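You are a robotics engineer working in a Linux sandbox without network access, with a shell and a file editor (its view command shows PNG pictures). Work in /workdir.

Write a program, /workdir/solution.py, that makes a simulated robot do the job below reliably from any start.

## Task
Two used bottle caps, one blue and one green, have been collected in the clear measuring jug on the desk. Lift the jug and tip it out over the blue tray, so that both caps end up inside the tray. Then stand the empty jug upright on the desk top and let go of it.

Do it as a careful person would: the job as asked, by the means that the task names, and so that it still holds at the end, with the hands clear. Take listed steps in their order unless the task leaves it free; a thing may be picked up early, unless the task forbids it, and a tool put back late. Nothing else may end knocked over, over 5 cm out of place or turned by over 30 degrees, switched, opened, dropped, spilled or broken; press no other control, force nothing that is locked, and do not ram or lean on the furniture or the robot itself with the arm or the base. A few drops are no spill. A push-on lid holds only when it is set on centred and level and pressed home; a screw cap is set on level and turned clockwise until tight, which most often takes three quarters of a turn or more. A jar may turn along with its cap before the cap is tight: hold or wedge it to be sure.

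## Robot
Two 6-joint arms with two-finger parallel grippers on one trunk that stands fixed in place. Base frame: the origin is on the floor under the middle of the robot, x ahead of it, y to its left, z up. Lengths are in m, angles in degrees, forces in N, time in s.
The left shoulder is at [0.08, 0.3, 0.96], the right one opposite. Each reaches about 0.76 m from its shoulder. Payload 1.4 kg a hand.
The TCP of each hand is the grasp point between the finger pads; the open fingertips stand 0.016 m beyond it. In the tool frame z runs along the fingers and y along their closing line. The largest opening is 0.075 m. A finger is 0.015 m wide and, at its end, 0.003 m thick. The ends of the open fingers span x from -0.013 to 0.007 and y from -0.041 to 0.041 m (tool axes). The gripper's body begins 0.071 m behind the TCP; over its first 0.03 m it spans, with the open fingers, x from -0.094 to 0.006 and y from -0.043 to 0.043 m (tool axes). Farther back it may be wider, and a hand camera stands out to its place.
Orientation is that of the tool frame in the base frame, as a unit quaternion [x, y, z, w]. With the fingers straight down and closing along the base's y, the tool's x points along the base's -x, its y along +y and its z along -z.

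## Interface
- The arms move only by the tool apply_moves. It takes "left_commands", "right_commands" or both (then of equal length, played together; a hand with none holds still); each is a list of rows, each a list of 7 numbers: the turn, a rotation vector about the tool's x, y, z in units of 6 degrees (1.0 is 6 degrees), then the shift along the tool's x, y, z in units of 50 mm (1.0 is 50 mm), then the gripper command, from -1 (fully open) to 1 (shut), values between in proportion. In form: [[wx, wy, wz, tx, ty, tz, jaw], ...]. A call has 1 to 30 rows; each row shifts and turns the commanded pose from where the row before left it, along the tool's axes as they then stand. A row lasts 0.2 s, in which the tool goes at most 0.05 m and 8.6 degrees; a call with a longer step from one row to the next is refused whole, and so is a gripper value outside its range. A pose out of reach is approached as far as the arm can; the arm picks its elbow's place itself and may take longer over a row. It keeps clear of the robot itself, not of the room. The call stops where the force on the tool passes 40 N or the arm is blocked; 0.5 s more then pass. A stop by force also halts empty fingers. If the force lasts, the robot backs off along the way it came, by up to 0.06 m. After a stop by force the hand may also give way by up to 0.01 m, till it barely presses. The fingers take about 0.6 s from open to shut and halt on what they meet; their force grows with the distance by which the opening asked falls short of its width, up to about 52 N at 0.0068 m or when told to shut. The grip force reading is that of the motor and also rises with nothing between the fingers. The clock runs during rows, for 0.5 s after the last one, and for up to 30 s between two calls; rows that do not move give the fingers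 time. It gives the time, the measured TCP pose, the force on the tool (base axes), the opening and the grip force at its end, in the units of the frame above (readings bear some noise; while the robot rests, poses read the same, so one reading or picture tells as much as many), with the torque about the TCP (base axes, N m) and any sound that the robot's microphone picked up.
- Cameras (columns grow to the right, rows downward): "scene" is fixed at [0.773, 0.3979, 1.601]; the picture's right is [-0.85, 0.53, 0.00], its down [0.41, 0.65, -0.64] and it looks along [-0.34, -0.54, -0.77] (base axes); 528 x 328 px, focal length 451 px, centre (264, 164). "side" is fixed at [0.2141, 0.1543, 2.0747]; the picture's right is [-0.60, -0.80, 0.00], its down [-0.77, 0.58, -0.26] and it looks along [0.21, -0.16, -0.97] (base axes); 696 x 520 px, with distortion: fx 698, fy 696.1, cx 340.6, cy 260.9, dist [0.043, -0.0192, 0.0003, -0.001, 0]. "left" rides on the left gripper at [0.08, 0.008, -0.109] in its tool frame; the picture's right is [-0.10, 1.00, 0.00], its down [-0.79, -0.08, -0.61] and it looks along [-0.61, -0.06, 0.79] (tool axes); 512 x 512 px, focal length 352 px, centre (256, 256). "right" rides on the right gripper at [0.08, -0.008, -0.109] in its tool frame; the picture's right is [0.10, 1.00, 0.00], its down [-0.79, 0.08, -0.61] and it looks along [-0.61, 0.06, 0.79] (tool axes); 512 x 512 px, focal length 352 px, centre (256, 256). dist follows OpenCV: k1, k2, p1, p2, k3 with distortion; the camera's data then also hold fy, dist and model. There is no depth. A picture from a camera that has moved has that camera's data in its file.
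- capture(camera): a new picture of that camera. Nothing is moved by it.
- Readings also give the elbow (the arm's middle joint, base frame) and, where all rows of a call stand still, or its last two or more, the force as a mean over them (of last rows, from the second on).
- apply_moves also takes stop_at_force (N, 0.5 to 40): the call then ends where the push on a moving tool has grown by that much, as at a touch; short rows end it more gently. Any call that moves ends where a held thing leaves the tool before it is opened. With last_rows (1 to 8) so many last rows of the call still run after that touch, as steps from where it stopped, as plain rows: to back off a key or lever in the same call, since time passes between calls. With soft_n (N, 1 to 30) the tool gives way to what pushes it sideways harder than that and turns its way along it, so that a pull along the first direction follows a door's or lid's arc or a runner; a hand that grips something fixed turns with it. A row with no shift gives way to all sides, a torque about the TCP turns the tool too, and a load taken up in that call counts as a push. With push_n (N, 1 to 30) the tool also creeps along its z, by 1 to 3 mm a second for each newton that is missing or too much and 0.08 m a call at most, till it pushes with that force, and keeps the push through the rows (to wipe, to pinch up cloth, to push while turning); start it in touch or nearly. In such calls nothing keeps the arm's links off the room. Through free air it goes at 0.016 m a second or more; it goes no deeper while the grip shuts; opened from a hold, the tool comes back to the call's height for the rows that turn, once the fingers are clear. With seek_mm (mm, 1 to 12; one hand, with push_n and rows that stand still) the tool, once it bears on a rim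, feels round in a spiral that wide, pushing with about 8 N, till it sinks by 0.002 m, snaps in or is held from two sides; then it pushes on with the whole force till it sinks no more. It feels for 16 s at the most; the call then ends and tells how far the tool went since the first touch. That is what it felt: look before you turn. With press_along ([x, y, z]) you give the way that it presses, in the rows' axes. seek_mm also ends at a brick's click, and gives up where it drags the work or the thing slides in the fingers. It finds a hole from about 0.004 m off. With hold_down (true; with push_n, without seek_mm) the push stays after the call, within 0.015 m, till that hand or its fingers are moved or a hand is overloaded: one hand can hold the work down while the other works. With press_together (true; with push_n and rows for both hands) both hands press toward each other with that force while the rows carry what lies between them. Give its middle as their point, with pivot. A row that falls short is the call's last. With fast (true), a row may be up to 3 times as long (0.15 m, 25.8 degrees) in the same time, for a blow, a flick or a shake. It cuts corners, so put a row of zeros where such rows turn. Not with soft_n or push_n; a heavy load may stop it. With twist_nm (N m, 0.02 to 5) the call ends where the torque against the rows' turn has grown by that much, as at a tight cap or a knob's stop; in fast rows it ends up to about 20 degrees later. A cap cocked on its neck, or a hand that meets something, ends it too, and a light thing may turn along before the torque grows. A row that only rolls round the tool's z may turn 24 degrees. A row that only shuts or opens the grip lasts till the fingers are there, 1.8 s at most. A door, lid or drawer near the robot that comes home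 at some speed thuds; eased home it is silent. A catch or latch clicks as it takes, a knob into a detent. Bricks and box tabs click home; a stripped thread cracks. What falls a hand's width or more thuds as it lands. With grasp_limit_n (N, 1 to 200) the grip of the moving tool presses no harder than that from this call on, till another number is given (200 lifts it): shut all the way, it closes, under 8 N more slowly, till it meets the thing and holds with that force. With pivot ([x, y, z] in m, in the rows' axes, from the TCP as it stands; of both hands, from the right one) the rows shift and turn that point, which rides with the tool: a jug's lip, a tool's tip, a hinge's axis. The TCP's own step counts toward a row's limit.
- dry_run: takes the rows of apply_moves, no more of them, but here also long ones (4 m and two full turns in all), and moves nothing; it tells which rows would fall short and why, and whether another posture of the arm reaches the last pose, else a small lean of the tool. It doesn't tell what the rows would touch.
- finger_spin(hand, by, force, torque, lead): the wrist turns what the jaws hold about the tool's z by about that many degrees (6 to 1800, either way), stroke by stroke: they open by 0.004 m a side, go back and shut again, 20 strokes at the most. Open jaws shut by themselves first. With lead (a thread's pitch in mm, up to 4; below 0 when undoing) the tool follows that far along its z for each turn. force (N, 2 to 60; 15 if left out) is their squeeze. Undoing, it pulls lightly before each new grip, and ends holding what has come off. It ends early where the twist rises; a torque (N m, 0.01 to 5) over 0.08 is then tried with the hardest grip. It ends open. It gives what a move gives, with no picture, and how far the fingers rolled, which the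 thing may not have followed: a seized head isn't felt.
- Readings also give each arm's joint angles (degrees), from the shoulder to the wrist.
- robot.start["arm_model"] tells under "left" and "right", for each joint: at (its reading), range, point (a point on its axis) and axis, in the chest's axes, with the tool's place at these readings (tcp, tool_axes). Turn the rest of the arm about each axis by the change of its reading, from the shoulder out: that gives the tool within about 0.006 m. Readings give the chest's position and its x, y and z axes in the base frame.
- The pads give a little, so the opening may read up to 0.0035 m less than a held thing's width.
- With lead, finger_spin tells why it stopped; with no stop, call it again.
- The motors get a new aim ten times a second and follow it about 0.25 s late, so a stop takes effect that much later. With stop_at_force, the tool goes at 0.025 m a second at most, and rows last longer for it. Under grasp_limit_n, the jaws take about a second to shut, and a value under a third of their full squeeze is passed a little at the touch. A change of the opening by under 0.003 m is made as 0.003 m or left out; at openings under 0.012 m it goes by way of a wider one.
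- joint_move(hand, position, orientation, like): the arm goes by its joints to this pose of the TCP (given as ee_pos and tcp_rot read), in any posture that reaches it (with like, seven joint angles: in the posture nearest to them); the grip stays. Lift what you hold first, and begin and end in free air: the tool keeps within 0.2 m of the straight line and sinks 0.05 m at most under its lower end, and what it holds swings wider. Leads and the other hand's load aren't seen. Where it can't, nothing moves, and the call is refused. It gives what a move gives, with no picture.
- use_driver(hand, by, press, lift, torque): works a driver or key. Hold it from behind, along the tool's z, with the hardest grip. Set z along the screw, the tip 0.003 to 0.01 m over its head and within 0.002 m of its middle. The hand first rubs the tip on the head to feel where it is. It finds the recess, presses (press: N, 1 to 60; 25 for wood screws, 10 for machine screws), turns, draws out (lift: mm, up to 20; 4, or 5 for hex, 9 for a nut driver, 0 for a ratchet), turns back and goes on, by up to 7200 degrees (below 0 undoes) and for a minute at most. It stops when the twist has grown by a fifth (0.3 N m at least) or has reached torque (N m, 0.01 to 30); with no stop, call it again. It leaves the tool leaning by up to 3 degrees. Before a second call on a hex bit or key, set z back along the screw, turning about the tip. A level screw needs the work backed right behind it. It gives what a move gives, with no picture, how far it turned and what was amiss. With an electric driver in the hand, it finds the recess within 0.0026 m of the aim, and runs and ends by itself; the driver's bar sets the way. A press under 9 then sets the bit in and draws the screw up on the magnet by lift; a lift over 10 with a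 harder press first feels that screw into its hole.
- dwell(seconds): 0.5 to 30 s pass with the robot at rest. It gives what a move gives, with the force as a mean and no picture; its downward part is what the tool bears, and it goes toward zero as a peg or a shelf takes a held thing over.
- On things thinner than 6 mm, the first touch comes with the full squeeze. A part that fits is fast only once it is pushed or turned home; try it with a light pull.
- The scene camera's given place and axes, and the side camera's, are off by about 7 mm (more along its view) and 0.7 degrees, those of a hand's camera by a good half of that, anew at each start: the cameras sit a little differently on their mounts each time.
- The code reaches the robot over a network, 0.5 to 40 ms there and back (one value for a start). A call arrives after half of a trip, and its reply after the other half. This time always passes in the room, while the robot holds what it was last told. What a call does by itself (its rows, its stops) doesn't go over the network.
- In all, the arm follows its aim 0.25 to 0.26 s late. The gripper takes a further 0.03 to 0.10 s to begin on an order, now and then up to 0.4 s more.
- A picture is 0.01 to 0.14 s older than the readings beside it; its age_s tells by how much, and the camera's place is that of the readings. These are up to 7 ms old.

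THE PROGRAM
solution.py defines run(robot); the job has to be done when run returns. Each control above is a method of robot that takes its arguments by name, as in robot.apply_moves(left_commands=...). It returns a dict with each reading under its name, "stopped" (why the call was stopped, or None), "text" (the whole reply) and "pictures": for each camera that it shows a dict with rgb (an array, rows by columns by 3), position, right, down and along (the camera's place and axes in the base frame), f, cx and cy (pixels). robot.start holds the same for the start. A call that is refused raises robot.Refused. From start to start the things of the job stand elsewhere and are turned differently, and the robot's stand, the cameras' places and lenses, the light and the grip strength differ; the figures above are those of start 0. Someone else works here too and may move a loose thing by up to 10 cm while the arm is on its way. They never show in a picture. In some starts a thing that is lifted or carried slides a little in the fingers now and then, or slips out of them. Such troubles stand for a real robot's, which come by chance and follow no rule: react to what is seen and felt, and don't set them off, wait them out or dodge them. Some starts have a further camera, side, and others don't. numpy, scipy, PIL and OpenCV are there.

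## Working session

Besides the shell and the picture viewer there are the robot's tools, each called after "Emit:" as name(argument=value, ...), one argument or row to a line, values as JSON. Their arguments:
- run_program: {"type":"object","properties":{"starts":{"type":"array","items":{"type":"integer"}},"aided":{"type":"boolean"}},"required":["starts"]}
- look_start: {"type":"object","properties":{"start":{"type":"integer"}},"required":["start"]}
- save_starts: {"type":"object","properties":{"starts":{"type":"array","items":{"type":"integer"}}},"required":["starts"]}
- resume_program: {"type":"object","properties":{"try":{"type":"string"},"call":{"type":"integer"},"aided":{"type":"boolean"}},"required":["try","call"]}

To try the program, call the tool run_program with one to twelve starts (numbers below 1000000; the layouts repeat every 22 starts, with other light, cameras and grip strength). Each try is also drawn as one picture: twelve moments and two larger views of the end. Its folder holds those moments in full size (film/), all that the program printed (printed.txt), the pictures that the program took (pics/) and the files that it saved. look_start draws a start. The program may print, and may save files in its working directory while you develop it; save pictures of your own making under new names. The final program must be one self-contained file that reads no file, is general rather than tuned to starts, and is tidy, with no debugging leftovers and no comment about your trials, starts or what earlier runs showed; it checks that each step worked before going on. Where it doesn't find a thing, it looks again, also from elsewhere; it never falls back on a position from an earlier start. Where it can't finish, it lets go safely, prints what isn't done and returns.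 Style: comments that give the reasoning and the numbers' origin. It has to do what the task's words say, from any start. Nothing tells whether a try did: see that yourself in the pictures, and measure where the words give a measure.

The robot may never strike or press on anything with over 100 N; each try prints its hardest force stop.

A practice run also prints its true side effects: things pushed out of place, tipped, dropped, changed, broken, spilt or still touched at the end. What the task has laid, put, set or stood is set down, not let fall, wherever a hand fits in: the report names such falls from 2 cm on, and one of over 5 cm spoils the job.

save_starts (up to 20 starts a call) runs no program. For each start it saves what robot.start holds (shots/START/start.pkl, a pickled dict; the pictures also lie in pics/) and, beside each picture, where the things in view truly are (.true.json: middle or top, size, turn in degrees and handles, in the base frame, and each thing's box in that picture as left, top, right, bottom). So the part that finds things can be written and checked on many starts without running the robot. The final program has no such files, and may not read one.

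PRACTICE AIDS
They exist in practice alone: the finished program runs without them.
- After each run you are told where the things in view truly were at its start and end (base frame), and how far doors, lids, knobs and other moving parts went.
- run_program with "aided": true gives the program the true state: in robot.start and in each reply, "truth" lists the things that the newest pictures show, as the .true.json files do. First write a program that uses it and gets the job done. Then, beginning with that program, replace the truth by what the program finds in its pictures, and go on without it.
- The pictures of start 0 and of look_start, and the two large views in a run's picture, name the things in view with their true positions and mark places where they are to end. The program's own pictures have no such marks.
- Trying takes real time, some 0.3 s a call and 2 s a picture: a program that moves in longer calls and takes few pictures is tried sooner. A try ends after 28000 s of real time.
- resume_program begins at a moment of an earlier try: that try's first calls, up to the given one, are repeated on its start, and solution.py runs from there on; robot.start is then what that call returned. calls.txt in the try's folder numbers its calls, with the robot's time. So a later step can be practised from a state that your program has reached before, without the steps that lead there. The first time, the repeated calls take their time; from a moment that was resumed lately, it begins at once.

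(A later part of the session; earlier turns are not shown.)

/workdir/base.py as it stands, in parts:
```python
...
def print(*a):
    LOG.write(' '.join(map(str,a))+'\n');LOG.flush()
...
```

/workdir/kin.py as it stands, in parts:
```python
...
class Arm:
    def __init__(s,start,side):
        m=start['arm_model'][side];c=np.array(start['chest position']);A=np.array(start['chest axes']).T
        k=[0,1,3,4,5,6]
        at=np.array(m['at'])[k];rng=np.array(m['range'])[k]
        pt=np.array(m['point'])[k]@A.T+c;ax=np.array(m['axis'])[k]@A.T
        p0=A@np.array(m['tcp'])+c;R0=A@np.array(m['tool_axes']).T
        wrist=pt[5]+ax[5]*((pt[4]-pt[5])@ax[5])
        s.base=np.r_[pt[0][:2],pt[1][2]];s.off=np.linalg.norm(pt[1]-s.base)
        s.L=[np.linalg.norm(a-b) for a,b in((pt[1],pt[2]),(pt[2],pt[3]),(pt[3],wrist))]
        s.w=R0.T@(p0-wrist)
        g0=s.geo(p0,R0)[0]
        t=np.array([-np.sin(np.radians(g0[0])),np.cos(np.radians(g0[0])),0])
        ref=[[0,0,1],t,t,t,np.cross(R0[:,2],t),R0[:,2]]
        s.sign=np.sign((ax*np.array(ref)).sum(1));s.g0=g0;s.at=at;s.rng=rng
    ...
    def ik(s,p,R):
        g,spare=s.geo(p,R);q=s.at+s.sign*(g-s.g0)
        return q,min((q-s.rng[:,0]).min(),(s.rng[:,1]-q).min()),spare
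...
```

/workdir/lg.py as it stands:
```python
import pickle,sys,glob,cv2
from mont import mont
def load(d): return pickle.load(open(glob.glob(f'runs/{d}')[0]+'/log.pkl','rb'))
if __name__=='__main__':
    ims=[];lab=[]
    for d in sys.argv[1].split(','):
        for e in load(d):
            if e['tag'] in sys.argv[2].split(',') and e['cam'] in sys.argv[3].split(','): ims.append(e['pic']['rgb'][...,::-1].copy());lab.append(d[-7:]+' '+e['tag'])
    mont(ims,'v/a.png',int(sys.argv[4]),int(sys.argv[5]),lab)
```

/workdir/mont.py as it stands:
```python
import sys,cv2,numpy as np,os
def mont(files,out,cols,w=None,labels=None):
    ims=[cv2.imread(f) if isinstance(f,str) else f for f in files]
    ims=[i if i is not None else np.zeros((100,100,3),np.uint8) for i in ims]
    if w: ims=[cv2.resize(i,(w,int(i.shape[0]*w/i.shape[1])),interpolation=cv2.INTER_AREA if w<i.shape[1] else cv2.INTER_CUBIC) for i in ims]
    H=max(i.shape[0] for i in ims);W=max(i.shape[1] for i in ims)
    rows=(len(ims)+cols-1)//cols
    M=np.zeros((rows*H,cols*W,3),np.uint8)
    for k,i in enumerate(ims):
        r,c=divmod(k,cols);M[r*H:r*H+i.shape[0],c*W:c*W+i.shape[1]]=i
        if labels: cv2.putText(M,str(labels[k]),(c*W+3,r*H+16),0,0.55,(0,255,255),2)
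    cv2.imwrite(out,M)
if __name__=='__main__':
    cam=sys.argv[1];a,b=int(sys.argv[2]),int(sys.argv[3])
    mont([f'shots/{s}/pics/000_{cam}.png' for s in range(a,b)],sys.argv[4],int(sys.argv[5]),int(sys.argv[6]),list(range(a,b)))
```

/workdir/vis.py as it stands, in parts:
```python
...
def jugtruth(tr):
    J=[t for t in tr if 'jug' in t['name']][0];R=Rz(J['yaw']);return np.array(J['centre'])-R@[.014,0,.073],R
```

View /workdir/v/a.png

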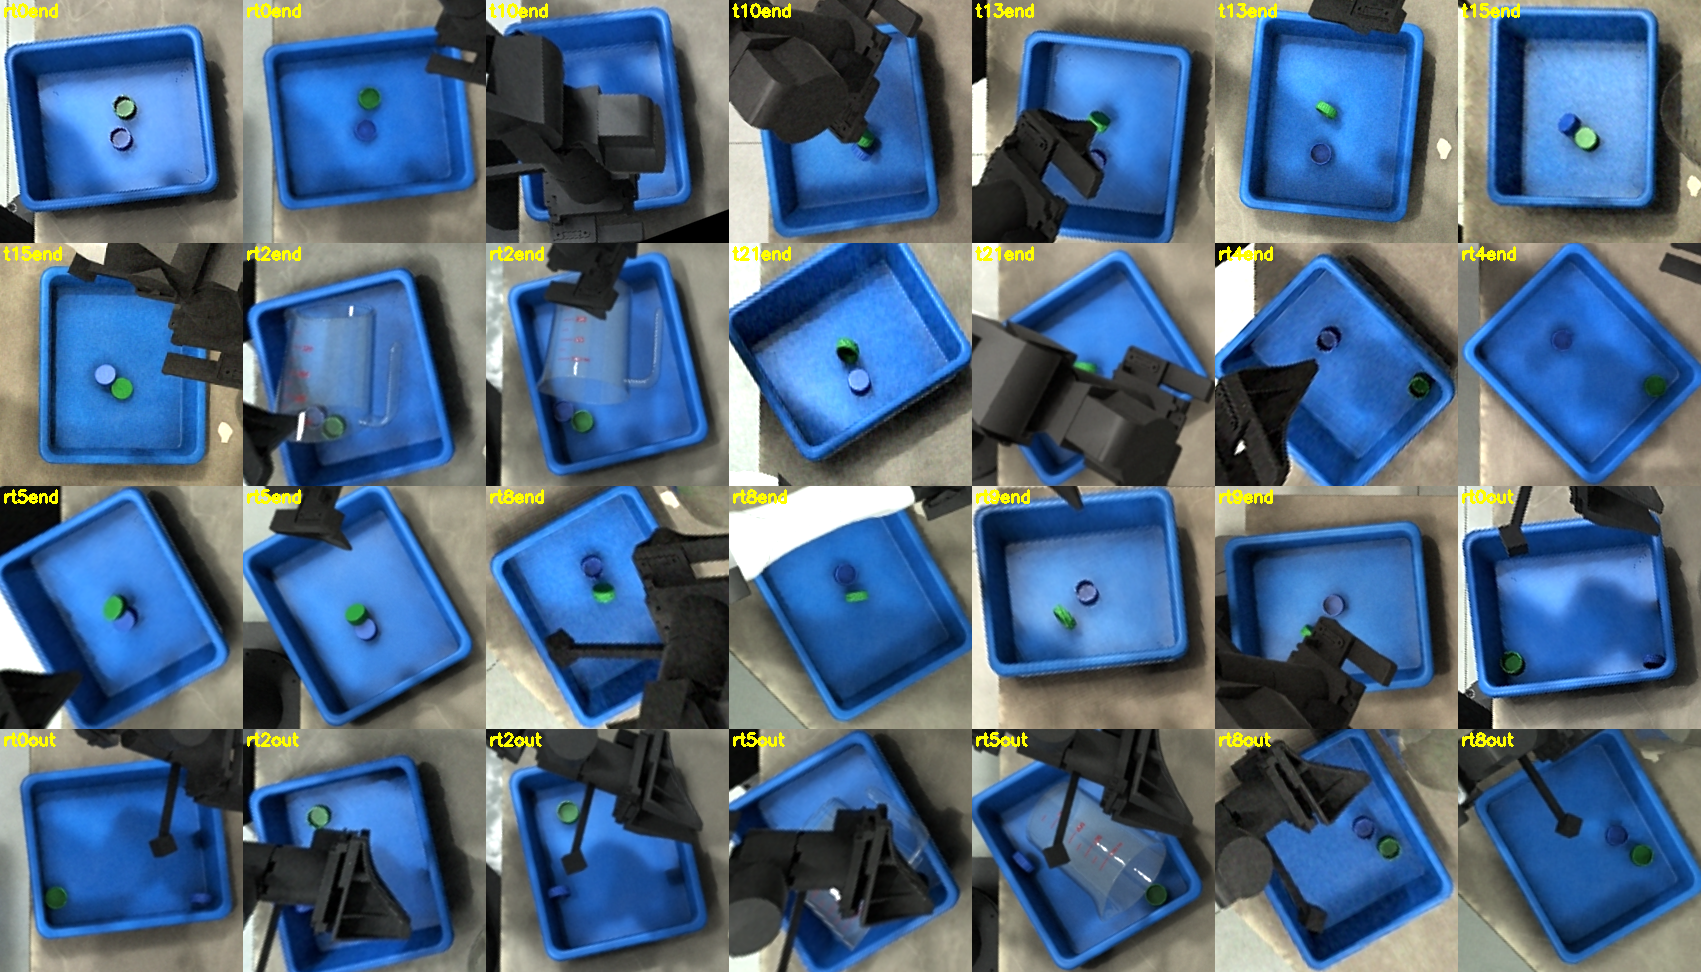

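```bash
cd /workdir && cat > p1_geo.py <<'E'
"""Tip two bottle caps out of a clear measuring jug into a blue tray, then stand the jug on the desk.

The fixed cameras find the tray and the caps by colour. The jug is nearly invisible, so a wire model
of it is fitted to the faint edges in the hand camera's pictures, again and again as the hand comes
nearer. The fingers take the handle's top bar from the side, one above and one below it: the jug
then hangs on the lower finger as on a hook, and pouring is a plain roll of the wrist.

Lengths are in metres and angles in degrees. A pose is a 4 x 4 matrix in the base frame.
"""
import cv2
import numpy as np
from scipy.spatial.transform import Rotation

DESK_Z = 0.76                               # measured height of the desk top
TRAY_SIZE = np.array([0.270, 0.228])        # measured over the rim
TRAY_RIM_Z = DESK_Z + 0.045
CAP_RADIUS, CAP_HEIGHT = 0.015, 0.012

# The jug, as measured in close pictures. Its frame stands in the middle of its foot, with x toward
# the handle and z up. The handle is a top bar, a bend and an upright that ends free.
JUG_HEIGHT, FOOT_RADIUS, RIM_RADIUS, WALL = 0.145, 0.0503, 0.060, 0.002
SPOUT_REACH = 0.0725
BAR_Z, BEND_RADIUS = 0.1353, 0.0183
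UPRIGHT_X, UPRIGHT_END_Z = (0.0936, 0.0962), 0.0408     # x at the lower end and at the bend
BAR_THICK, BAR_WIDE = 0.0095, 0.0208
TICK_Z = (0.0215, 0.0376, 0.0534, 0.0684, 0.0826, 0.0966, 0.1101, 0.1231)   # the red scale
TICK_FROM, TICK_TO = -114.0, (-101.0, -93.3)            # bearing from the handle; short, long ticks
BAR_MIDDLE = np.array([0.073, 0.0, BAR_Z])


class Setback(Exception):
    """A step did not work. The hand lets go safely and the job goes on from a fresh look."""


# ---------------------------------------------------------------------------------------- geometry

def unit(v):
    return v / np.maximum(np.linalg.norm(v, axis=-1, keepdims=True), 1e-9)


def shift(x=0.0, y=0.0, z=0.0):
    pose = np.eye(4)
    pose[:3, 3] = x, y, z
    return pose


def turn(axis, degrees):
    pose = np.eye(4)
    pose[:3, :3] = Rotation.from_euler(axis, degrees, degrees=True).as_matrix()
    return pose


def pointing(heading, pitch, roll):
    """A tool whose fingers point along the heading and dip below the level by pitch."""
    return turn('z', heading) @ turn('y', 90 + pitch) @ turn('z', roll)


def bearing(v):
    return np.degrees(np.arctan2(v[1], v[0]))


def carried(poses, points):
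    """Points given in a pose's own frame, in the base frame; for one pose or a stack of them."""
    return points @ np.swapaxes(poses[..., :3, :3], -1, -2) + poses[..., None, :3, 3]


def nudged(poses, moves, pivot):
    """Poses turned about a pivot by moves[..., 3:] (rotation vectors), then shifted by moves[..., :3]."""
    change = np.tile(np.eye(4), moves.shape[:-1] + (1, 1))
    change[..., :3, :3] = Rotation.from_rotvec(moves[..., 3:]).as_matrix()
    change[..., :3, 3] = pivot - change[..., :3, :3] @ pivot + moves[..., :3]
    return change @ poses


def between(a, b):
    """The turn (rotation vector in degrees) and the shift from pose a to pose b, in a's axes."""
    step = np.linalg.inv(a) @ b
    return np.degrees(Rotation.from_matrix(step[:3, :3]).as_rotvec()), step[:3, 3]


def steps(a, b, metres, degrees):
    """Evenly spaced poses from a (left out) to b, no farther apart than the given limits."""
    spin, move = between(a, b)
    count = int(np.ceil(max(np.linalg.norm(move) / metres, np.linalg.norm(spin) / degrees, 1)))
    return [a @ nudged(np.eye(4), np.r_[move, np.radians(spin)] * k / count, np.zeros(3))
            for k in range(1, count + 1)]


def lean(pose):
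    return np.degrees(np.arccos(min(1.0, pose[2, 2])))


E
cat > p2_arm.py <<'E'
# --------------------------------------------------------------------------------------------- arms

OPEN, SHUT = 0.075, 0.0                     # openings of the gripper
JOINTS = [0, 1, 3, 4, 5, 6]                 # of the seven angles that are read, the third is fixed
# Friction holds each joint this far behind its aim, on the side it came from (measured by moving
# the joints to and fro). At the fingertips that makes up to 15 mm, far more than the handle allows.
PLAY = np.array([0.2, 0.87, 0.42, 0.48, 0.3, 0.3])


class Linkage:
    """Closed-form kinematics of one arm: a swivel, three pitch joints in a plane, a yaw and a roll."""

    def __init__(self, start, side):
        model = start['arm_model'][side]
        chest = shift(*start['chest position'])
        chest[:3, :3] = np.array(start['chest axes']).T
        points = carried(chest, np.array(model['point'])[JOINTS])
        axes = np.array(model['axis'])[JOINTS] @ chest[:3, :3].T
        tool = shift(*model['tcp'])
        tool[:3, :3] = np.array(model['tool_axes']).T
        tool = chest @ tool
        wrist = points[5] + axes[5] * ((points[4] - points[5]) @ axes[5])
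        self.shoulder = np.r_[points[0][:2], points[1][2]]
        self.offset = np.linalg.norm(points[1] - self.shoulder)
        self.links = np.linalg.norm(np.diff([points[1], points[2], points[3], wrist], axis=0), axis=1)
        self.hand = tool[:3, :3].T @ (tool[:3, 3] - wrist)
        # The model gives each range about the joint's own reading; carry it over to these angles.
        angles = self.solve(tool)[0]
        across = turn('z', angles[0])[:3, 1]
        senses = [[0, 0, 1], across, across, across, np.cross(tool[:3, 2], across), tool[:3, 2]]
        signs = np.sign((axes * np.array(senses)).sum(1))
        room = np.array(model['range'])[JOINTS] - np.array(model['at'])[JOINTS, None]
        self.low, self.high = np.sort(angles[:, None] + signs[:, None] * room).T

    def solve(self, pose):
        """The joint angles for a tool pose, and how much farther the arm could stretch."""
        wrist = pose[:3, 3] - pose[:3, :3] @ self.hand - self.shoulder
        swivel = bearing(wrist)
        out, across = turn('z', swivel)[:3, :2].T
        fingers = pose[:3, 2]
        dip = np.arctan2(-fingers[2], fingers @ out)
        yaw = np.arcsin(np.clip(fingers @ across, -1, 1))
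        under = -out * np.sin(dip) - [0, 0, np.cos(dip)]
        roll = np.arctan2(-pose[:3, 1] @ under, pose[:3, 0] @ under)
        upper, fore, last = self.links
        ahead, above = wrist @ out - self.offset - last * np.cos(dip), wrist[2] + last * np.sin(dip)
        span = np.hypot(ahead, above)
        bend = np.arccos(np.clip((span ** 2 - upper ** 2 - fore ** 2) / (2 * upper * fore), -1, 1))
        lift = -np.arctan2(above, ahead) - np.arctan2(fore * np.sin(bend), upper + fore * np.cos(bend))
        return np.r_[swivel, np.degrees([lift, bend, dip - lift - bend, yaw, roll])], upper + fore - span

    def tool(self, angles):
        dips = np.cumsum(angles[1:4])
        ahead = self.offset + np.cos(np.radians(dips)) @ self.links
        above = -np.sin(np.radians(dips)) @ self.links
        return (shift(*self.shoulder) @ turn('z', angles[0]) @ shift(ahead, 0, above) @ turn('y', dips[2])
                @ pointing(angles[4], 0, angles[5]) @ shift(*self.hand))

    def margin(self, *poses):
        """Degrees to the nearest joint limit over these poses; 10 mm of spare reach count as 3."""
        return min(min(*(angles - self.low), *(self.high - angles), 300 * spare)
                   for angles, spare in map(self.solve, poses))


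class Arm(Linkage):
    """Moves one arm so that it arrives where it is asked to, in spite of its soft joints."""

    def __init__(self, robot, side):
        super().__init__(robot.start, side)
        self.robot, self.side = robot, side
        self.read(robot.start)
        self.home = self.pose
        self.opening = OPEN
        self.aim = self.angles              # what the motors have been told
        self.sag = np.zeros(6)              # the steady part of their error, such as a load causes
        self.mount_votes = np.zeros(len(MOUNT_OFFSETS))

    def read(self, reply):
        self.pose = shift(*reply[f'{self.side}_ee_pos'])
        self.pose[:3, :3] = Rotation.from_quat(reply[f'{self.side}_tcp_rot']).as_matrix()
        self.angles = self.solve(self.pose)[0]
        self.width = reply[f'{self.side}_grip_width']

    def send(self, rows):
        jaw = 1 - 2 * self.opening / OPEN
        for first in range(0, len(rows), 30):
            commands = [[*map(float, row), jaw] for row in rows[first:first + 30]]
            reply = self.robot.apply_moves(**{f'{self.side}_commands': commands})
            self.read(reply)
            if reply['stopped']:
                self.aim, self.sag = self.angles, np.zeros(6)       # a stop drops the old command
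                raise Setback(f"the arm was stopped: {reply['stopped']}")

    def move(self, *goals, step=0.03, degrees=7.0, free=True):
        """Go through the goals, by step and degrees a row. Each joint's aim leads by its play.

        In free air what is left of the error teaches the sag; against the desk it must not.
        """
        way = []
        for a, b in zip((self.pose,) + goals, goals):
            *passed, last = steps(a, b, step, degrees)
            way += [pose for pose in passed if self.margin(pose) > 0] + [last]
        rows, angles = [], self.angles
        lead = np.clip(self.aim - angles - self.sag, -PLAY, PLAY)
        for pose in way:
            # Aims stay inside the joint ranges: beyond them the robot would alter its command unsaid.
            before, angles = angles, np.clip(self.solve(pose)[0], self.low + 1, self.high - 1)
            lead = np.clip(lead + 10 * (angles - before), -PLAY, PLAY)
            aim = np.clip(angles + lead + self.sag, self.low + 0.5, self.high - 0.5)
            # Rows are split in joint space, to stay under their limits of 0.05 m and 8.6 degrees.
            count = len(steps(self.tool(self.aim), self.tool(aim), 0.04, 7.5))
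            told = [self.tool(q) for q in np.linspace(self.aim, aim, count + 1)]
            for a, b in zip(told, told[1:]):
                parts = len(steps(a, b, 0.048, 8.4))
                spin, move = between(a, b)
                rows += [np.r_[spin / 6, move / 0.05] / parts] * parts
            self.aim = aim
        self.send(rows)
        if free:
            # An error beyond the play is certainly sag; one within it may be chance, so take half.
            error = self.aim - self.angles - self.sag
            within = np.clip(error, -PLAY, PLAY)
            self.sag = self.sag + error - within + 0.5 * (within - lead)

    def grip(self, opening):
        self.opening = opening
        self.wait(0.6)

    def wait(self, seconds):
        self.send([np.zeros(6)] * round(seconds / 0.2))

    def look(self):
        """A picture of the hand's camera, with its place corrected by where the fingers show in it."""
        view = View(self.robot.capture(camera=self.side)['pictures'][self.side])
        if self.opening == OPEN:
            self.mount_votes += mount_votes(view, self.pose, self.width)
        if self.mount_votes.any():
            view.position += MOUNT_OFFSETS[self.mount_votes.argmax()] @ view.axes
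        return view


E
cat > p3_vis.py <<'E'
# ----------------------------------------------------------------------------------------- pictures

class View:
    """A picture with its camera's geometry."""

    def __init__(self, picture):
        self.rgb = np.asarray(picture['rgb'], np.float32)
        self.size = np.array(self.rgb.shape[1::-1])
        self.position = np.array(picture['position'], float)
        self.axes = Rotation.from_matrix([picture[k] for k in ('right', 'down', 'along')]).as_matrix()
        self.focal = np.array([picture['f'], picture.get('fy', picture['f'])])
        self.centre = np.array([picture['cx'], picture['cy']]) - 0.5    # pixel middles are whole numbers
        self.distortion = np.array(picture.get('dist', np.zeros(5)), float)

    def project(self, points):
        local = (points - self.position) @ self.axes.T
        flat = local[..., :2] / np.maximum(local[..., 2:], 1e-3)
        if self.distortion.any():
            k1, k2, p1, p2, k3 = self.distortion
            x, y = np.moveaxis(np.clip(flat, -2, 2), -1, 0)
            r2 = np.minimum(x * x + y * y, 1)
            radial = 1 + r2 * (k1 + r2 * (k2 + r2 * k3))
            flat = np.stack([x * radial + 2 * p1 * x * y + p2 * (r2 + 2 * x * x),
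                             y * radial + p1 * (r2 + 2 * y * y) + 2 * p2 * x * y], -1)
        return flat * self.focal + self.centre

    def shows(self, pixels, border=2):
        return ((pixels > border) & (pixels < self.size - 1 - border)).all(-1)

    def plan(self, height):
        """The picture laid onto the level PLAN at that height, and where it covers it.

        Colours are shares of the picture's own grey, which takes out exposure and colour cast.
        """
        pixels = self.project(np.dstack([PLAN, np.full(PLAN.shape[:2], height)]))
        seen = self.shows(pixels)
        brightness = self.rgb.mean(2)
        grey = np.median(self.rgb[brightness >= np.median(brightness)], axis=0) + 1
        colours = cv2.remap(self.rgb, pixels.astype(np.float32), None, cv2.INTER_LINEAR) / grey
        return (colours * seen[..., None]).astype(np.float32), seen


def sample(maps, channel, pixels):
    """Bilinear reading of a stack of maps."""
    x = np.clip(pixels[..., 0], 0, maps.shape[2] - 1.001)
    y = np.clip(pixels[..., 1], 0, maps.shape[1] - 1.001)
    i, j = x.astype(int), y.astype(int)
    x, y = x - i, y - j
    return ((maps[channel, j, i] * (1 - x) + maps[channel, j, i + 1] * x) * (1 - y)
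            + (maps[channel, j + 1, i] * (1 - x) + maps[channel, j + 1, i + 1] * x) * y)


# The camera sits some millimetres off its stated place. These are the offsets tried, in its own
# axes, and the outline of a fingertip as it sees it (tool axes, y from the pad's face outward).
MOUNT_OFFSETS = np.mgrid[-11:11.1:0.5, -11:11.1:0.5, -16:16.1].reshape(3, -1).T / 1000
FINGERTIP = np.array([[6, 6, -4], [6, 2.4, 16], [6, 0.2, 16], [-4, 0.2, 16], [-17.5, 0.2, 1]]) / 1000


def mount_votes(view, tool, width):
    """For each offset, how well the black fingertips then lie on dark-to-bright edges."""
    down, right = np.gradient(cv2.GaussianBlur(np.log(view.rgb.mean(2) + 10), (0, 0), 1))
    offsets = (MOUNT_OFFSETS @ view.axes)[:, None]
    votes = 0
    for side in (-1, 1):
        corners = carried(tool, (FINGERTIP + [0, width / 2, 0]) * [1, side, 1])
        for a, b, count in zip(corners, corners[1:], (12, 2, 6, 6)):
            dx, dy = side * unit(view.project(b) - view.project(a))
            edge = np.tanh((down * dx - right * dy) / 0.15)
            points = a + np.outer((np.arange(count) + 0.5) / count, b - a)
            votes = votes + sample(edge[None], 0, view.project(points - offsets)).sum(1)
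    return votes


# ----------------------------------------------------------------- tray, caps and desk, by colour

CELL = 0.003                                # about one pixel of the fixed cameras on the desk
PLAN = np.moveaxis(np.mgrid[0:1.1:CELL, -0.9:0.9:CELL], 0, -1)      # all that the arms can reach


def tones(colours):
    """Red, green and blue as logarithms, so that their differences do not change in a shadow."""
    return np.moveaxis(np.log(colours + 0.1), -1, 0)


def disc(radius):
    span = np.arange(-np.ceil(radius / CELL), np.ceil(radius / CELL) + 1) * CELL
    return np.clip((radius - np.hypot(*np.meshgrid(span, span))) / CELL + 0.5, 0, 1).astype(np.float32)


def weighted(values, kernel):
    kernel = (kernel / np.abs(kernel).sum()).astype(np.float32)
    return cv2.filter2D(values.astype(np.float32), -1, kernel, borderType=cv2.BORDER_CONSTANT)


def peak(values):
    return np.unravel_index(values.argmax(), values.shape)


def distance_from(xy):
    return np.linalg.norm(PLAN - xy, axis=-1)


def outside_tray(tray, xy):
    """How far points lie outside the tray's rim; below zero inside it."""
    return (np.abs((xy - tray[:2, 3]) @ tray[:2, :2]) - TRAY_SIZE / 2).max(-1)


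def find_tray(views):
    """The pose of a rectangle of the tray's size that is blue inside and not blue around, or None."""
    votes = voters = 0
    for view in views:
        colours, seen = view.plan(TRAY_RIM_Z)
        red, _, blue = tones(colours)
        is_blue = blue - red > 0.45         # the tray has about 1, grey things 0
        # Black and white things may be the robot in front of the tray, so they have no vote.
        votes_here = seen & (is_blue | ((colours.mean(2) > 0.37) & (colours.mean(2) < 1.5)))
        votes = votes + np.where(is_blue, 1, -1) * votes_here
        voters = voters + votes_here
    votes = (votes / np.maximum(voters, 1))[::2, ::2]
    patch = np.moveaxis(np.mgrid[-36:37, -36:37], 0, -1) * 2 * CELL
    best, tray = 0.3, None                  # a tray in full view scores 0.9, a half hidden one 0.4
    for heading in range(0, 180, 3):
        outside = outside_tray(turn('z', heading), patch)
        inner = np.clip(0.5 - outside / (2 * CELL), 0, 1)
        fit = weighted(votes, inner - 0.5 * (1 - inner) * (outside < 0.03))
        if fit.max() > best:
            best, tray = fit.max(), shift(*PLAN[::2, ::2][peak(fit)], DESK_Z) @ turn('z', heading)
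    return tray


def cap_spots(view, floor_z):
    """Two maps: how much bluer, and how much greener, a cap-sized spot is than its surroundings."""
    colours, seen = view.plan(floor_z + CAP_HEIGHT + WALL)
    red, green, blue = tones(colours)
    around = [np.round(2 * CAP_RADIUS / CELL * turn('z', a)[:2, 0]).astype(int) for a in range(0, 360, 45)]
    spots = []
    for tint in (blue - (red + green) / 2, green - np.maximum(red, blue)):
        middle = weighted(tint, disc(0.8 * CAP_RADIUS))
        # One neighbour may be the cap's mirror image in the jug's wall; the second strongest counts.
        ring = np.sort([np.roll(middle, offset, (0, 1)) for offset in around], axis=0)[-2]
        spots.append(np.maximum(middle - np.maximum(ring, 0), 0) * seen)
    return spots


def find_caps(view, tray):
    """The middle between a blue and a green cap that lie together outside the tray, or None."""
    blue, green = cap_spots(view, DESK_Z)
    if tray is not None:
        blue = blue * (outside_tray(tray, PLAN) > 0)
    apart = 2 * (FOOT_RADIUS - CAP_RADIUS) + 0.005          # as far as the jug's floor allows
    pair = np.sqrt(blue * cv2.dilate(green, (disc(apart) > 0.5).astype(np.uint8)))
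    if pair.max() < 0.23:                   # caps behind glass give 0.3 to 0.8, other things under 0.2
        return None
    first = PLAN[peak(pair)]
    return (first + PLAN[peak(green * (distance_from(first) < apart + CELL))]) / 2


def holds_a_cap(view, jug):
    """Whether a cap shows on the floor of the jug, which stands or hangs upright."""
    inside = distance_from(jug[:2, 3]) < FOOT_RADIUS
    blue, green = cap_spots(view, jug[2, 3])
    return blue[inside].max() > 0.3 or green[inside].max() > 0.15


def caps_in_tray(view):
    """The colours of the caps that show through the tray's opening."""
    tray = find_tray([view])
    if tray is None:
        return set()
    colours, seen = view.plan(TRAY_RIM_Z)
    red, green, blue = np.moveaxis(cv2.blur(colours, (2, 2)), -1, 0)
    inside = seen & (outside_tray(tray, PLAN) < -0.012)
    bluish = inside & (blue - red > 0.25)
    # The blue cap is more violet than the tray. This ratio changes with neither shade nor glare.
    hue = (green - red) / np.maximum(blue - red, 0.01)
    masks = {'green': inside & (green > 1.2 * np.maximum(red, blue) + 0.03),
             'blue': bluish & (hue < np.median(hue[bluish]) - 0.08)}
    # A cap on its edge covers about half of a cap's disc.
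    return {name for name, mask in masks.items() if weighted(mask, disc(CAP_RADIUS)).max() > 0.25}


def clutter(view, near):
    """For each place, the share of the jug's footprint that does not show bare desk."""
    colours, seen = view.plan(DESK_Z)
    sample_area = seen & (distance_from(near) < 0.15)
    if not sample_area.any():
        return np.ones(PLAN.shape[:2])
    offset = tones(colours) - np.median(tones(colours)[:, sample_area], axis=1)[:, None, None]
    light = offset.mean(0)
    speck = light - cv2.morphologyEx(light, cv2.MORPH_OPEN, np.ones((13, 13)))      # crumbs up to 4 cm
    # Shadows keep the desk's hue and take at most half of its light.
    odd = ~seen | (speck > 0.25) | (light > 0.45) | (light < -0.7) | (np.ptp(offset, axis=0) > 0.3)
    return weighted(odd, disc(FOOT_RADIUS + 0.02))          # 2 cm for the fixed cameras' error


# ---------------------------------------------------------------------------- the jug, by its edges

BINS = 12                                   # directions told apart in half a turn
EDGE, LINE, INK, BLANK = range(4)           # what a piece of the wire model looks like
GOOD_FIT = 0.35                             # a true fit scores 0.4 to 0.8, chance about 0.2


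def edge_maps(view, distance):
    """Evidence for edges (both senses), thin lines and red ink in each direction, at three blurs."""
    level = np.percentile(view.rgb.mean(2), 70)
    logs = np.log(view.rgb + 0.25 * level + 1)
    light, red = logs.mean(2), logs[..., 0] - logs[..., 1:].mean(2)
    # The black fingers have far stronger edges than glass has; they are blanked out.
    black = (cv2.blur(view.rgb.max(2), (3, 3)) < 0.38 * level) & (cv2.blur(red, (3, 3)) < np.median(red) + 0.2)
    black = cv2.morphologyEx(black.astype(np.uint8), cv2.MORPH_OPEN, np.ones((3, 3)))
    black = cv2.dilate(black, np.ones((7, 7))) > 0

    def response(image, kernel):
        """In units of the picture's grain, so that dim and bright pictures score alike."""
        value = cv2.filter2D(image, -1, (kernel - kernel.mean()).astype(np.float32))
        return value / (1.48 * np.median(np.abs(value[~black][::7])) + 1e-6)

    ink = np.clip(0.0008 * view.focal[0] / max(distance - 0.07, 0.05), 1.2, 4.5)    # half a tick's width
    y, x = np.mgrid[-12:13, -12:13]
    maps = np.zeros((4, BINS) + light.shape, np.float32)
    for k, angle in enumerate(np.arange(BINS) * np.pi / BINS):
        along, across = x * np.cos(angle) + y * np.sin(angle), y * np.cos(angle) - x * np.sin(angle)
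        window = np.exp(-(along / 4.5) ** 2 / 2 - across ** 2 / 2)
        rise, line = response(light, across * window), response(light, (1 - across ** 2) * window)
        stroke = (1 - (across / ink) ** 2) * np.exp(-(along / 3) ** 2 / 2 - (across / ink) ** 2 / 2)
        # At its outline the glass is darker than what lies beside it, with a dark seam.
        maps[:, k] = (0.8 * rise - 0.6 * line, -0.8 * rise - 0.6 * line,
                      np.hypot(0.5 * rise, line), 0.7 * response(red, stroke))
    # Strong edges count little more than faint ones, and busy places, which fit anything, not at all.
    maps = np.log1p(np.maximum(maps, 0) ** 2 / 4).reshape((-1,) + light.shape)
    for group in np.split(maps, [2 * BINS, 3 * BINS]):
        group -= cv2.blur(group.mean(0), (9, 9))
    maps = np.tanh(maps / 2)
    maps[:, black] = maps[:, [0, 1, -2, -1]] = maps[:, :, [0, 1, -2, -1]] = 0
    return [maps] + [np.array([cv2.GaussianBlur(cv2.dilate(m, np.ones((k, k))), (0, 0), k / 2.5) for m in maps])
                     for k in (3, 7)]


def wall_radius(z):
    return FOOT_RADIUS + (RIM_RADIUS - FOOT_RADIUS) * z / JUG_HEIGHT


def on_wall(angle, z, inset=0.0):
    angle, z = np.broadcast_arrays(np.radians(angle), z)
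    radius = wall_radius(z) - inset
    return np.stack([radius * np.cos(angle), radius * np.sin(angle), z], -1)


def body_lines(eye):
    """The outer and inner outline, the rim and the foot's near edge, as seen from eye (jug frame)."""
    facing, heights = bearing(eye), (0.004, JUG_HEIGHT - 0.003)
    lines = [(on_wall(np.linspace(-145, 145, 41), JUG_HEIGHT + 0.001, WALL), LINE),     # less the spout
             (on_wall(facing + np.linspace(-80, 80, 19), 0.001), EDGE)]
    for inset, look, count in ((0, EDGE, 29), (WALL, LINE, 10)):
        graze = np.degrees(np.arccos(min(1, (wall_radius(eye[2]) - inset) / np.hypot(*eye[:2]))))
        z = np.linspace(*heights, count)
        lines += [(on_wall(facing + graze, z, inset), look), (on_wall(facing - graze, z[::-1], inset), look)]
    return lines


def handle_lines(eye):
    """The handle's outline and the scale's ticks, which together give the jug's heading."""
    arc = np.radians(np.linspace(0, 90, 8))
    corner_x, corner_z = UPRIGHT_X[1] - BEND_RADIUS, BAR_Z - BEND_RADIUS
    x = np.r_[np.linspace(*UPRIGHT_X, 17)[:-1], corner_x + BEND_RADIUS * np.cos(arc),
              np.linspace(corner_x, RIM_RADIUS + WALL, 5)[1:]]
    z = np.r_[np.linspace(UPRIGHT_END_Z, corner_z, 17)[:-1], corner_z + BEND_RADIUS * np.sin(arc), [BAR_Z] * 4]
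    spine = np.c_[x, 0 * x, z]
    along = unit(np.gradient(spine, axis=0))
    normal = unit(np.cross(along, spine - eye))

    def farthest(direction, along):
        """The point of the bar's section (a superellipse of power 3) farthest out that way, and how far."""
        half_axes = np.stack(np.broadcast_arrays(np.cross([0, 1, 0], along) * BAR_THICK, [0, BAR_WIDE, 0])) / 2
        share = (direction * half_axes).sum(-1)
        extent = (np.abs(share) ** 1.5).sum(0) ** (1 / 1.5)
        return ((np.sign(share) * np.sqrt(np.abs(share) / extent))[..., None] * half_axes).sum(0), extent

    side = farthest(normal, along)[0]
    lines = [(spine - side, EDGE), ((spine + side)[::-1], EDGE)]
    # The upright's free end is a dome, as deep as the bar is thick.
    downward = unit(np.cross(normal[0], spine[0] - eye))
    arc = np.radians(np.linspace(15, 165, 9))[:, None]
    outward = np.cos(arc) * normal[0] - np.sin(arc) * downward * np.sign(downward[2])
    side, extent = farthest(outward, along[:1])
    dome = np.c_[side[:, :2] * extent[:, None], BAR_THICK ** 2 * outward[:, 2]]
    lines.append((spine[0] + dome / np.hypot(extent, BAR_THICK * outward[:, 2])[:, None], EDGE))
    for k, z in enumerate(TICK_Z):
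        # The blank beyond both ends keeps a tick from sliding onto the numerals.
        end = TICK_TO[k % 2]
        lines += [(on_wall(np.linspace(TICK_FROM, end, 4 + 2 * (k % 2)), z), INK),
                  (on_wall([TICK_FROM - 3.5, TICK_FROM], z), BLANK), (on_wall([end, end + 3.5], z), BLANK)]
    return lines


class Sketch:
    """The wire model as it looks at one pose. It scores poses near that one."""

    def __init__(self, view, maps, jug, parts=(body_lines, handle_lines)):
        self.view, self.maps = view, maps
        eye = (view.position - jug[:3, 3]) @ jug[:3, :3]
        lines = [line for part in parts for line in part(eye)]
        starts, ends = (np.vstack([points[cut] for points, _ in lines]) for cut in (np.s_[:-1], np.s_[1:]))
        look = np.concatenate([[look] * (len(points) - 1) for points, look in lines])
        self.points = (starts + ends) / 2
        self.pixels = view.project(carried(jug, self.points))
        run = view.project(carried(jug, ends)) - self.pixels
        direction = np.round(bearing(run.T) / 180 * BINS).astype(int)
        self.channel = np.where(look == EDGE, direction % (2 * BINS),
                                direction % BINS + np.where(look == LINE, 2, 3) * BINS)
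        self.weight = np.where(look == BLANK, -0.7, 1.0)

    def score(self, jugs, blur):
        used = self.view.shows(self.pixels, -60) & ((self.weight > 0) | (blur == 0))
        pixels = self.view.project(carried(jugs, self.points[used]))
        return sample(self.maps[blur], self.channel[used], pixels) @ self.weight[used]

    def quality(self):
        """The mean evidence along the lines that lie in the picture."""
        used = self.view.shows(self.pixels) & (self.weight > 0)
        return sample(self.maps[0], self.channel[used], self.pixels[used]).sum() / max(used.sum(), 60)


def track(view, guess, metres, degrees, maps=None):
    """Fit the jug near a guess that is uncertain by so much at the handle. Gives quality and pose."""
    maps = maps or edge_maps(view, np.linalg.norm(carried(guess, BAR_MIDDLE / 2) - view.position))
    random = np.random.default_rng(0)
    spread, pivot = np.repeat([metres, np.radians(degrees)], 3), carried(guess, BAR_MIDDLE)[0]

    def poses(x):
        return nudged(guess, x * spread, pivot)

    def scores(sketch, x, blur):
        return sketch.score(poses(x), blur) - 0.5 * (x * x).sum(-1)

    # Search steps are sized by how many pixels they move the model, not by metres.
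    first = Sketch(view, maps, guess)
    shown = view.shows(first.pixels)
    slopes = (view.project(carried(poses(0.01 * np.eye(6)), first.points)) - first.pixels)[:, shown] / 0.01
    metric = np.einsum('ipk,jpk->ij', slopes, slopes) / max(shown.sum(), 1)

    def climb(x, *stages):
        """Cross-entropy search; a stage gives its step in pixels, its blur and its rounds."""
        for pixels, blur, rounds in stages:
            sketch = Sketch(view, maps, poses(x))
            cover = np.linalg.inv(metric / pixels ** 2 + 2 * np.eye(6))
            for _ in range(rounds):
                tried = random.standard_normal((200, 6)) @ np.linalg.cholesky(cover).T
                best = tried[np.argsort(-scores(sketch, x + tried, blur))[:25]]
                x, cover = x + best.mean(0), (cover + best.T @ best / len(best)) / 2
        return scores(sketch, x, 0), tuple(x)

    tried, seeds = 1.2 * random.standard_normal((6000, 6)), []
    for x in tried[np.argsort(-scores(first, tried, 2))[:300]]:
        if len(seeds) < 8 and all((x - seed) @ metric @ (x - seed) > 7 ** 2 for seed in seeds):
            seeds.append(x)
    best = max(climb(seed, (3, 2, 6), (2, 1, 8), (1, 0, 6)) for seed in seeds)
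    for pixels in (3, 1.5, 3, 1.5):
        best = max(best, climb(np.array(best[1]), (pixels, 1, 8), (1, 0, 10)))
    jug = poses(np.array(best[1]))
    return Sketch(view, maps, jug).quality(), jug


def locate(view, xy):
    """Find the jug standing within 4 cm of xy, whichever way it is turned. Gives quality and pose."""
    upright = shift(*xy, DESK_Z)
    maps = edge_maps(view, np.linalg.norm(upright[:3, 3] + [0, 0, JUG_HEIGHT / 2] - view.position))
    random = np.random.default_rng(0)
    # First the round body. The camera is turned some degrees from its reading, which shows as the
    # jug swung about the camera.
    body = Sketch(view, maps, upright, [body_lines])
    spread = np.r_[0.018, 0.018, 0.005, np.radians([2.5, 2.5, 2.5])]
    jugs = nudged(upright, spread * random.standard_normal((12000, 6)), view.position)
    for keep, blur, jitter in ((400, 2, 0.12), (150, 1, 0.08), (60, 1, 0.05)):
        jugs = jugs[np.argsort(-body.score(jugs, blur))[:keep]]
        tried = np.array([nudged(jugs, jitter * spread * random.standard_normal((keep, 6)), view.position)
                          for _ in range(12)] + [jugs])
        jugs = tried[body.score(tried, 1).argmax(0), np.arange(keep)]
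    # Then the handle, all round; the three best headings that differ get a full fit.
    found, bodies = [], body.score(jugs, 1)
    for heading in range(0, 360, 3):
        turned = jugs @ turn('z', heading)
        total = bodies + Sketch(view, maps, turned[bodies.argmax()], [handle_lines]).score(turned, 1)
        found.append((total.max(), heading, turned[total.argmax()]))
    chosen = {}
    for _, heading, jug in sorted(found, key=lambda fit: -fit[0]):
        if len(chosen) < 3 and all(abs((heading - other + 180) % 360 - 180) > 12 for other in chosen):
            chosen[heading] = jug
    return max((track(view, jug, 0.005, 2.5, maps) for jug in chosen.values()), key=lambda fit: fit[0])


E
cat p1_geo.py p2_arm.py p3_vis.py > lib.py
cat > tl.py <<'E'
import lib,kin,pickle,numpy as np,time,os,vis
from lib import *
from lg import load as L
np.set_printoptions(precision=1,suppress=True,linewidth=200)
st=pickle.load(open('shots/1/start.pkl','rb'))
for side in('right','left'):
    a=Linkage(st,side);k=kin.Arm(st,side);T=shift(.6,-.1,.9)@pointing(10,20,100)
    print(a.low,a.high,a.solve(T),a.margin(T),k.ik(T[:3,3],T[:3,:3]),abs(a.tool(a.solve(T)[0])-T).max())
def truth(tr):
    p,R=vis.jugtruth(tr);T=shift(*p);T[:3,:3]=R;return T
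for d in sorted(os.listdir('runs')):
    if d[:3]=='007':
        for e in L(d):
            if e['tag']=='over' and e['cam']=='right':
                v=View(e['pic']);J=truth(e['truth']);t0=time.time();c=find_caps(v,None);q,T=locate(v,c)
                s,m=between(J,T);print(d,(c-J[:2,3])*1000,round(q,2),s,m*1000,holds_a_cap(v,T),round(time.time()-t0,1))
E
python3 tl.py
```

```text
[-148.  -178.   -11.8  -74.2  -88.  -118. ] [173.   28.  161.2 101.8  88.  118. ] (array([ 18.4, -52.4, 102.6, -30.1,  -7.9, 102.9]), np.float64(0.1933874215250584)) 15.118705141980556 (array([ 18.4,  37.6, 116.4, -43.8,  97.9, 102.9]), np.float64(15.118705141980556), np.float64(0.1933874215250584)) 3.885780586188048e-16
[-173.  -178.   -11.8  -74.2  -88.  -118. ] [148.   28.  161.2 101.8  88.  118. ] (array([-50.3,  -3.6,   0. ,  39.9,  54.7,  69.1]), np.float64(-0.01661363346515876)) -4.984090039547628 (array([ 50.3,  86.4,  13.8,  26.1, 144.7, -69.1]), np.float64(11.80008191639665), np.float64(-0.016613633465158872)) 0.0127494768633786
007_start0 [6.5 7.5] 0.76 [0.  0.5 0.2] [-6.6  2.6  2.3] True 2.9
007_start10 [-0.5  4. ] 0.66 [ 1.  -0.4  2. ] [-2.6 -1.3  3.6] True 2.8
007_start13 [17.5 22.5] 0.78 [2.9 0.2 3.1] [-22.7  17.    2.9] True 2.8
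007_start15 [ 5.  -5.5] 0.69 [ 1.1 -1.5  1.3] [5.  5.3 0. ] True 3.0
007_start2 [-1.  -9.5] 0.69 [ 0.9 -3.2  3.1] [ 7.9  1.2 -2.5] True 3.2
007_start21 [-11.   -7.5] 0.71 [-1.2 -1.1  2.1] [  1.7  -1.4 -12.2] True 3.2
007_start4 [13. 21.] 0.68 [1.6 1.8 1.5] [-15.3   4.1  12.3] True 3.1
007_start5 [37.5 15. ] 0.73 [ 4.  -2.3  3.2] [-6.4 17.3 15.4] True 3.0
007_start8 [-9.4 12.1] 0.85 [-2.2  0.1 -2.5] [-2.  -8.2 -8.2] True 3.5
007_start9 [ 1.  11.5] 0.77 [0.8 0.2 3.6] [-12.6  -0.2   1.5] True 3.2
```

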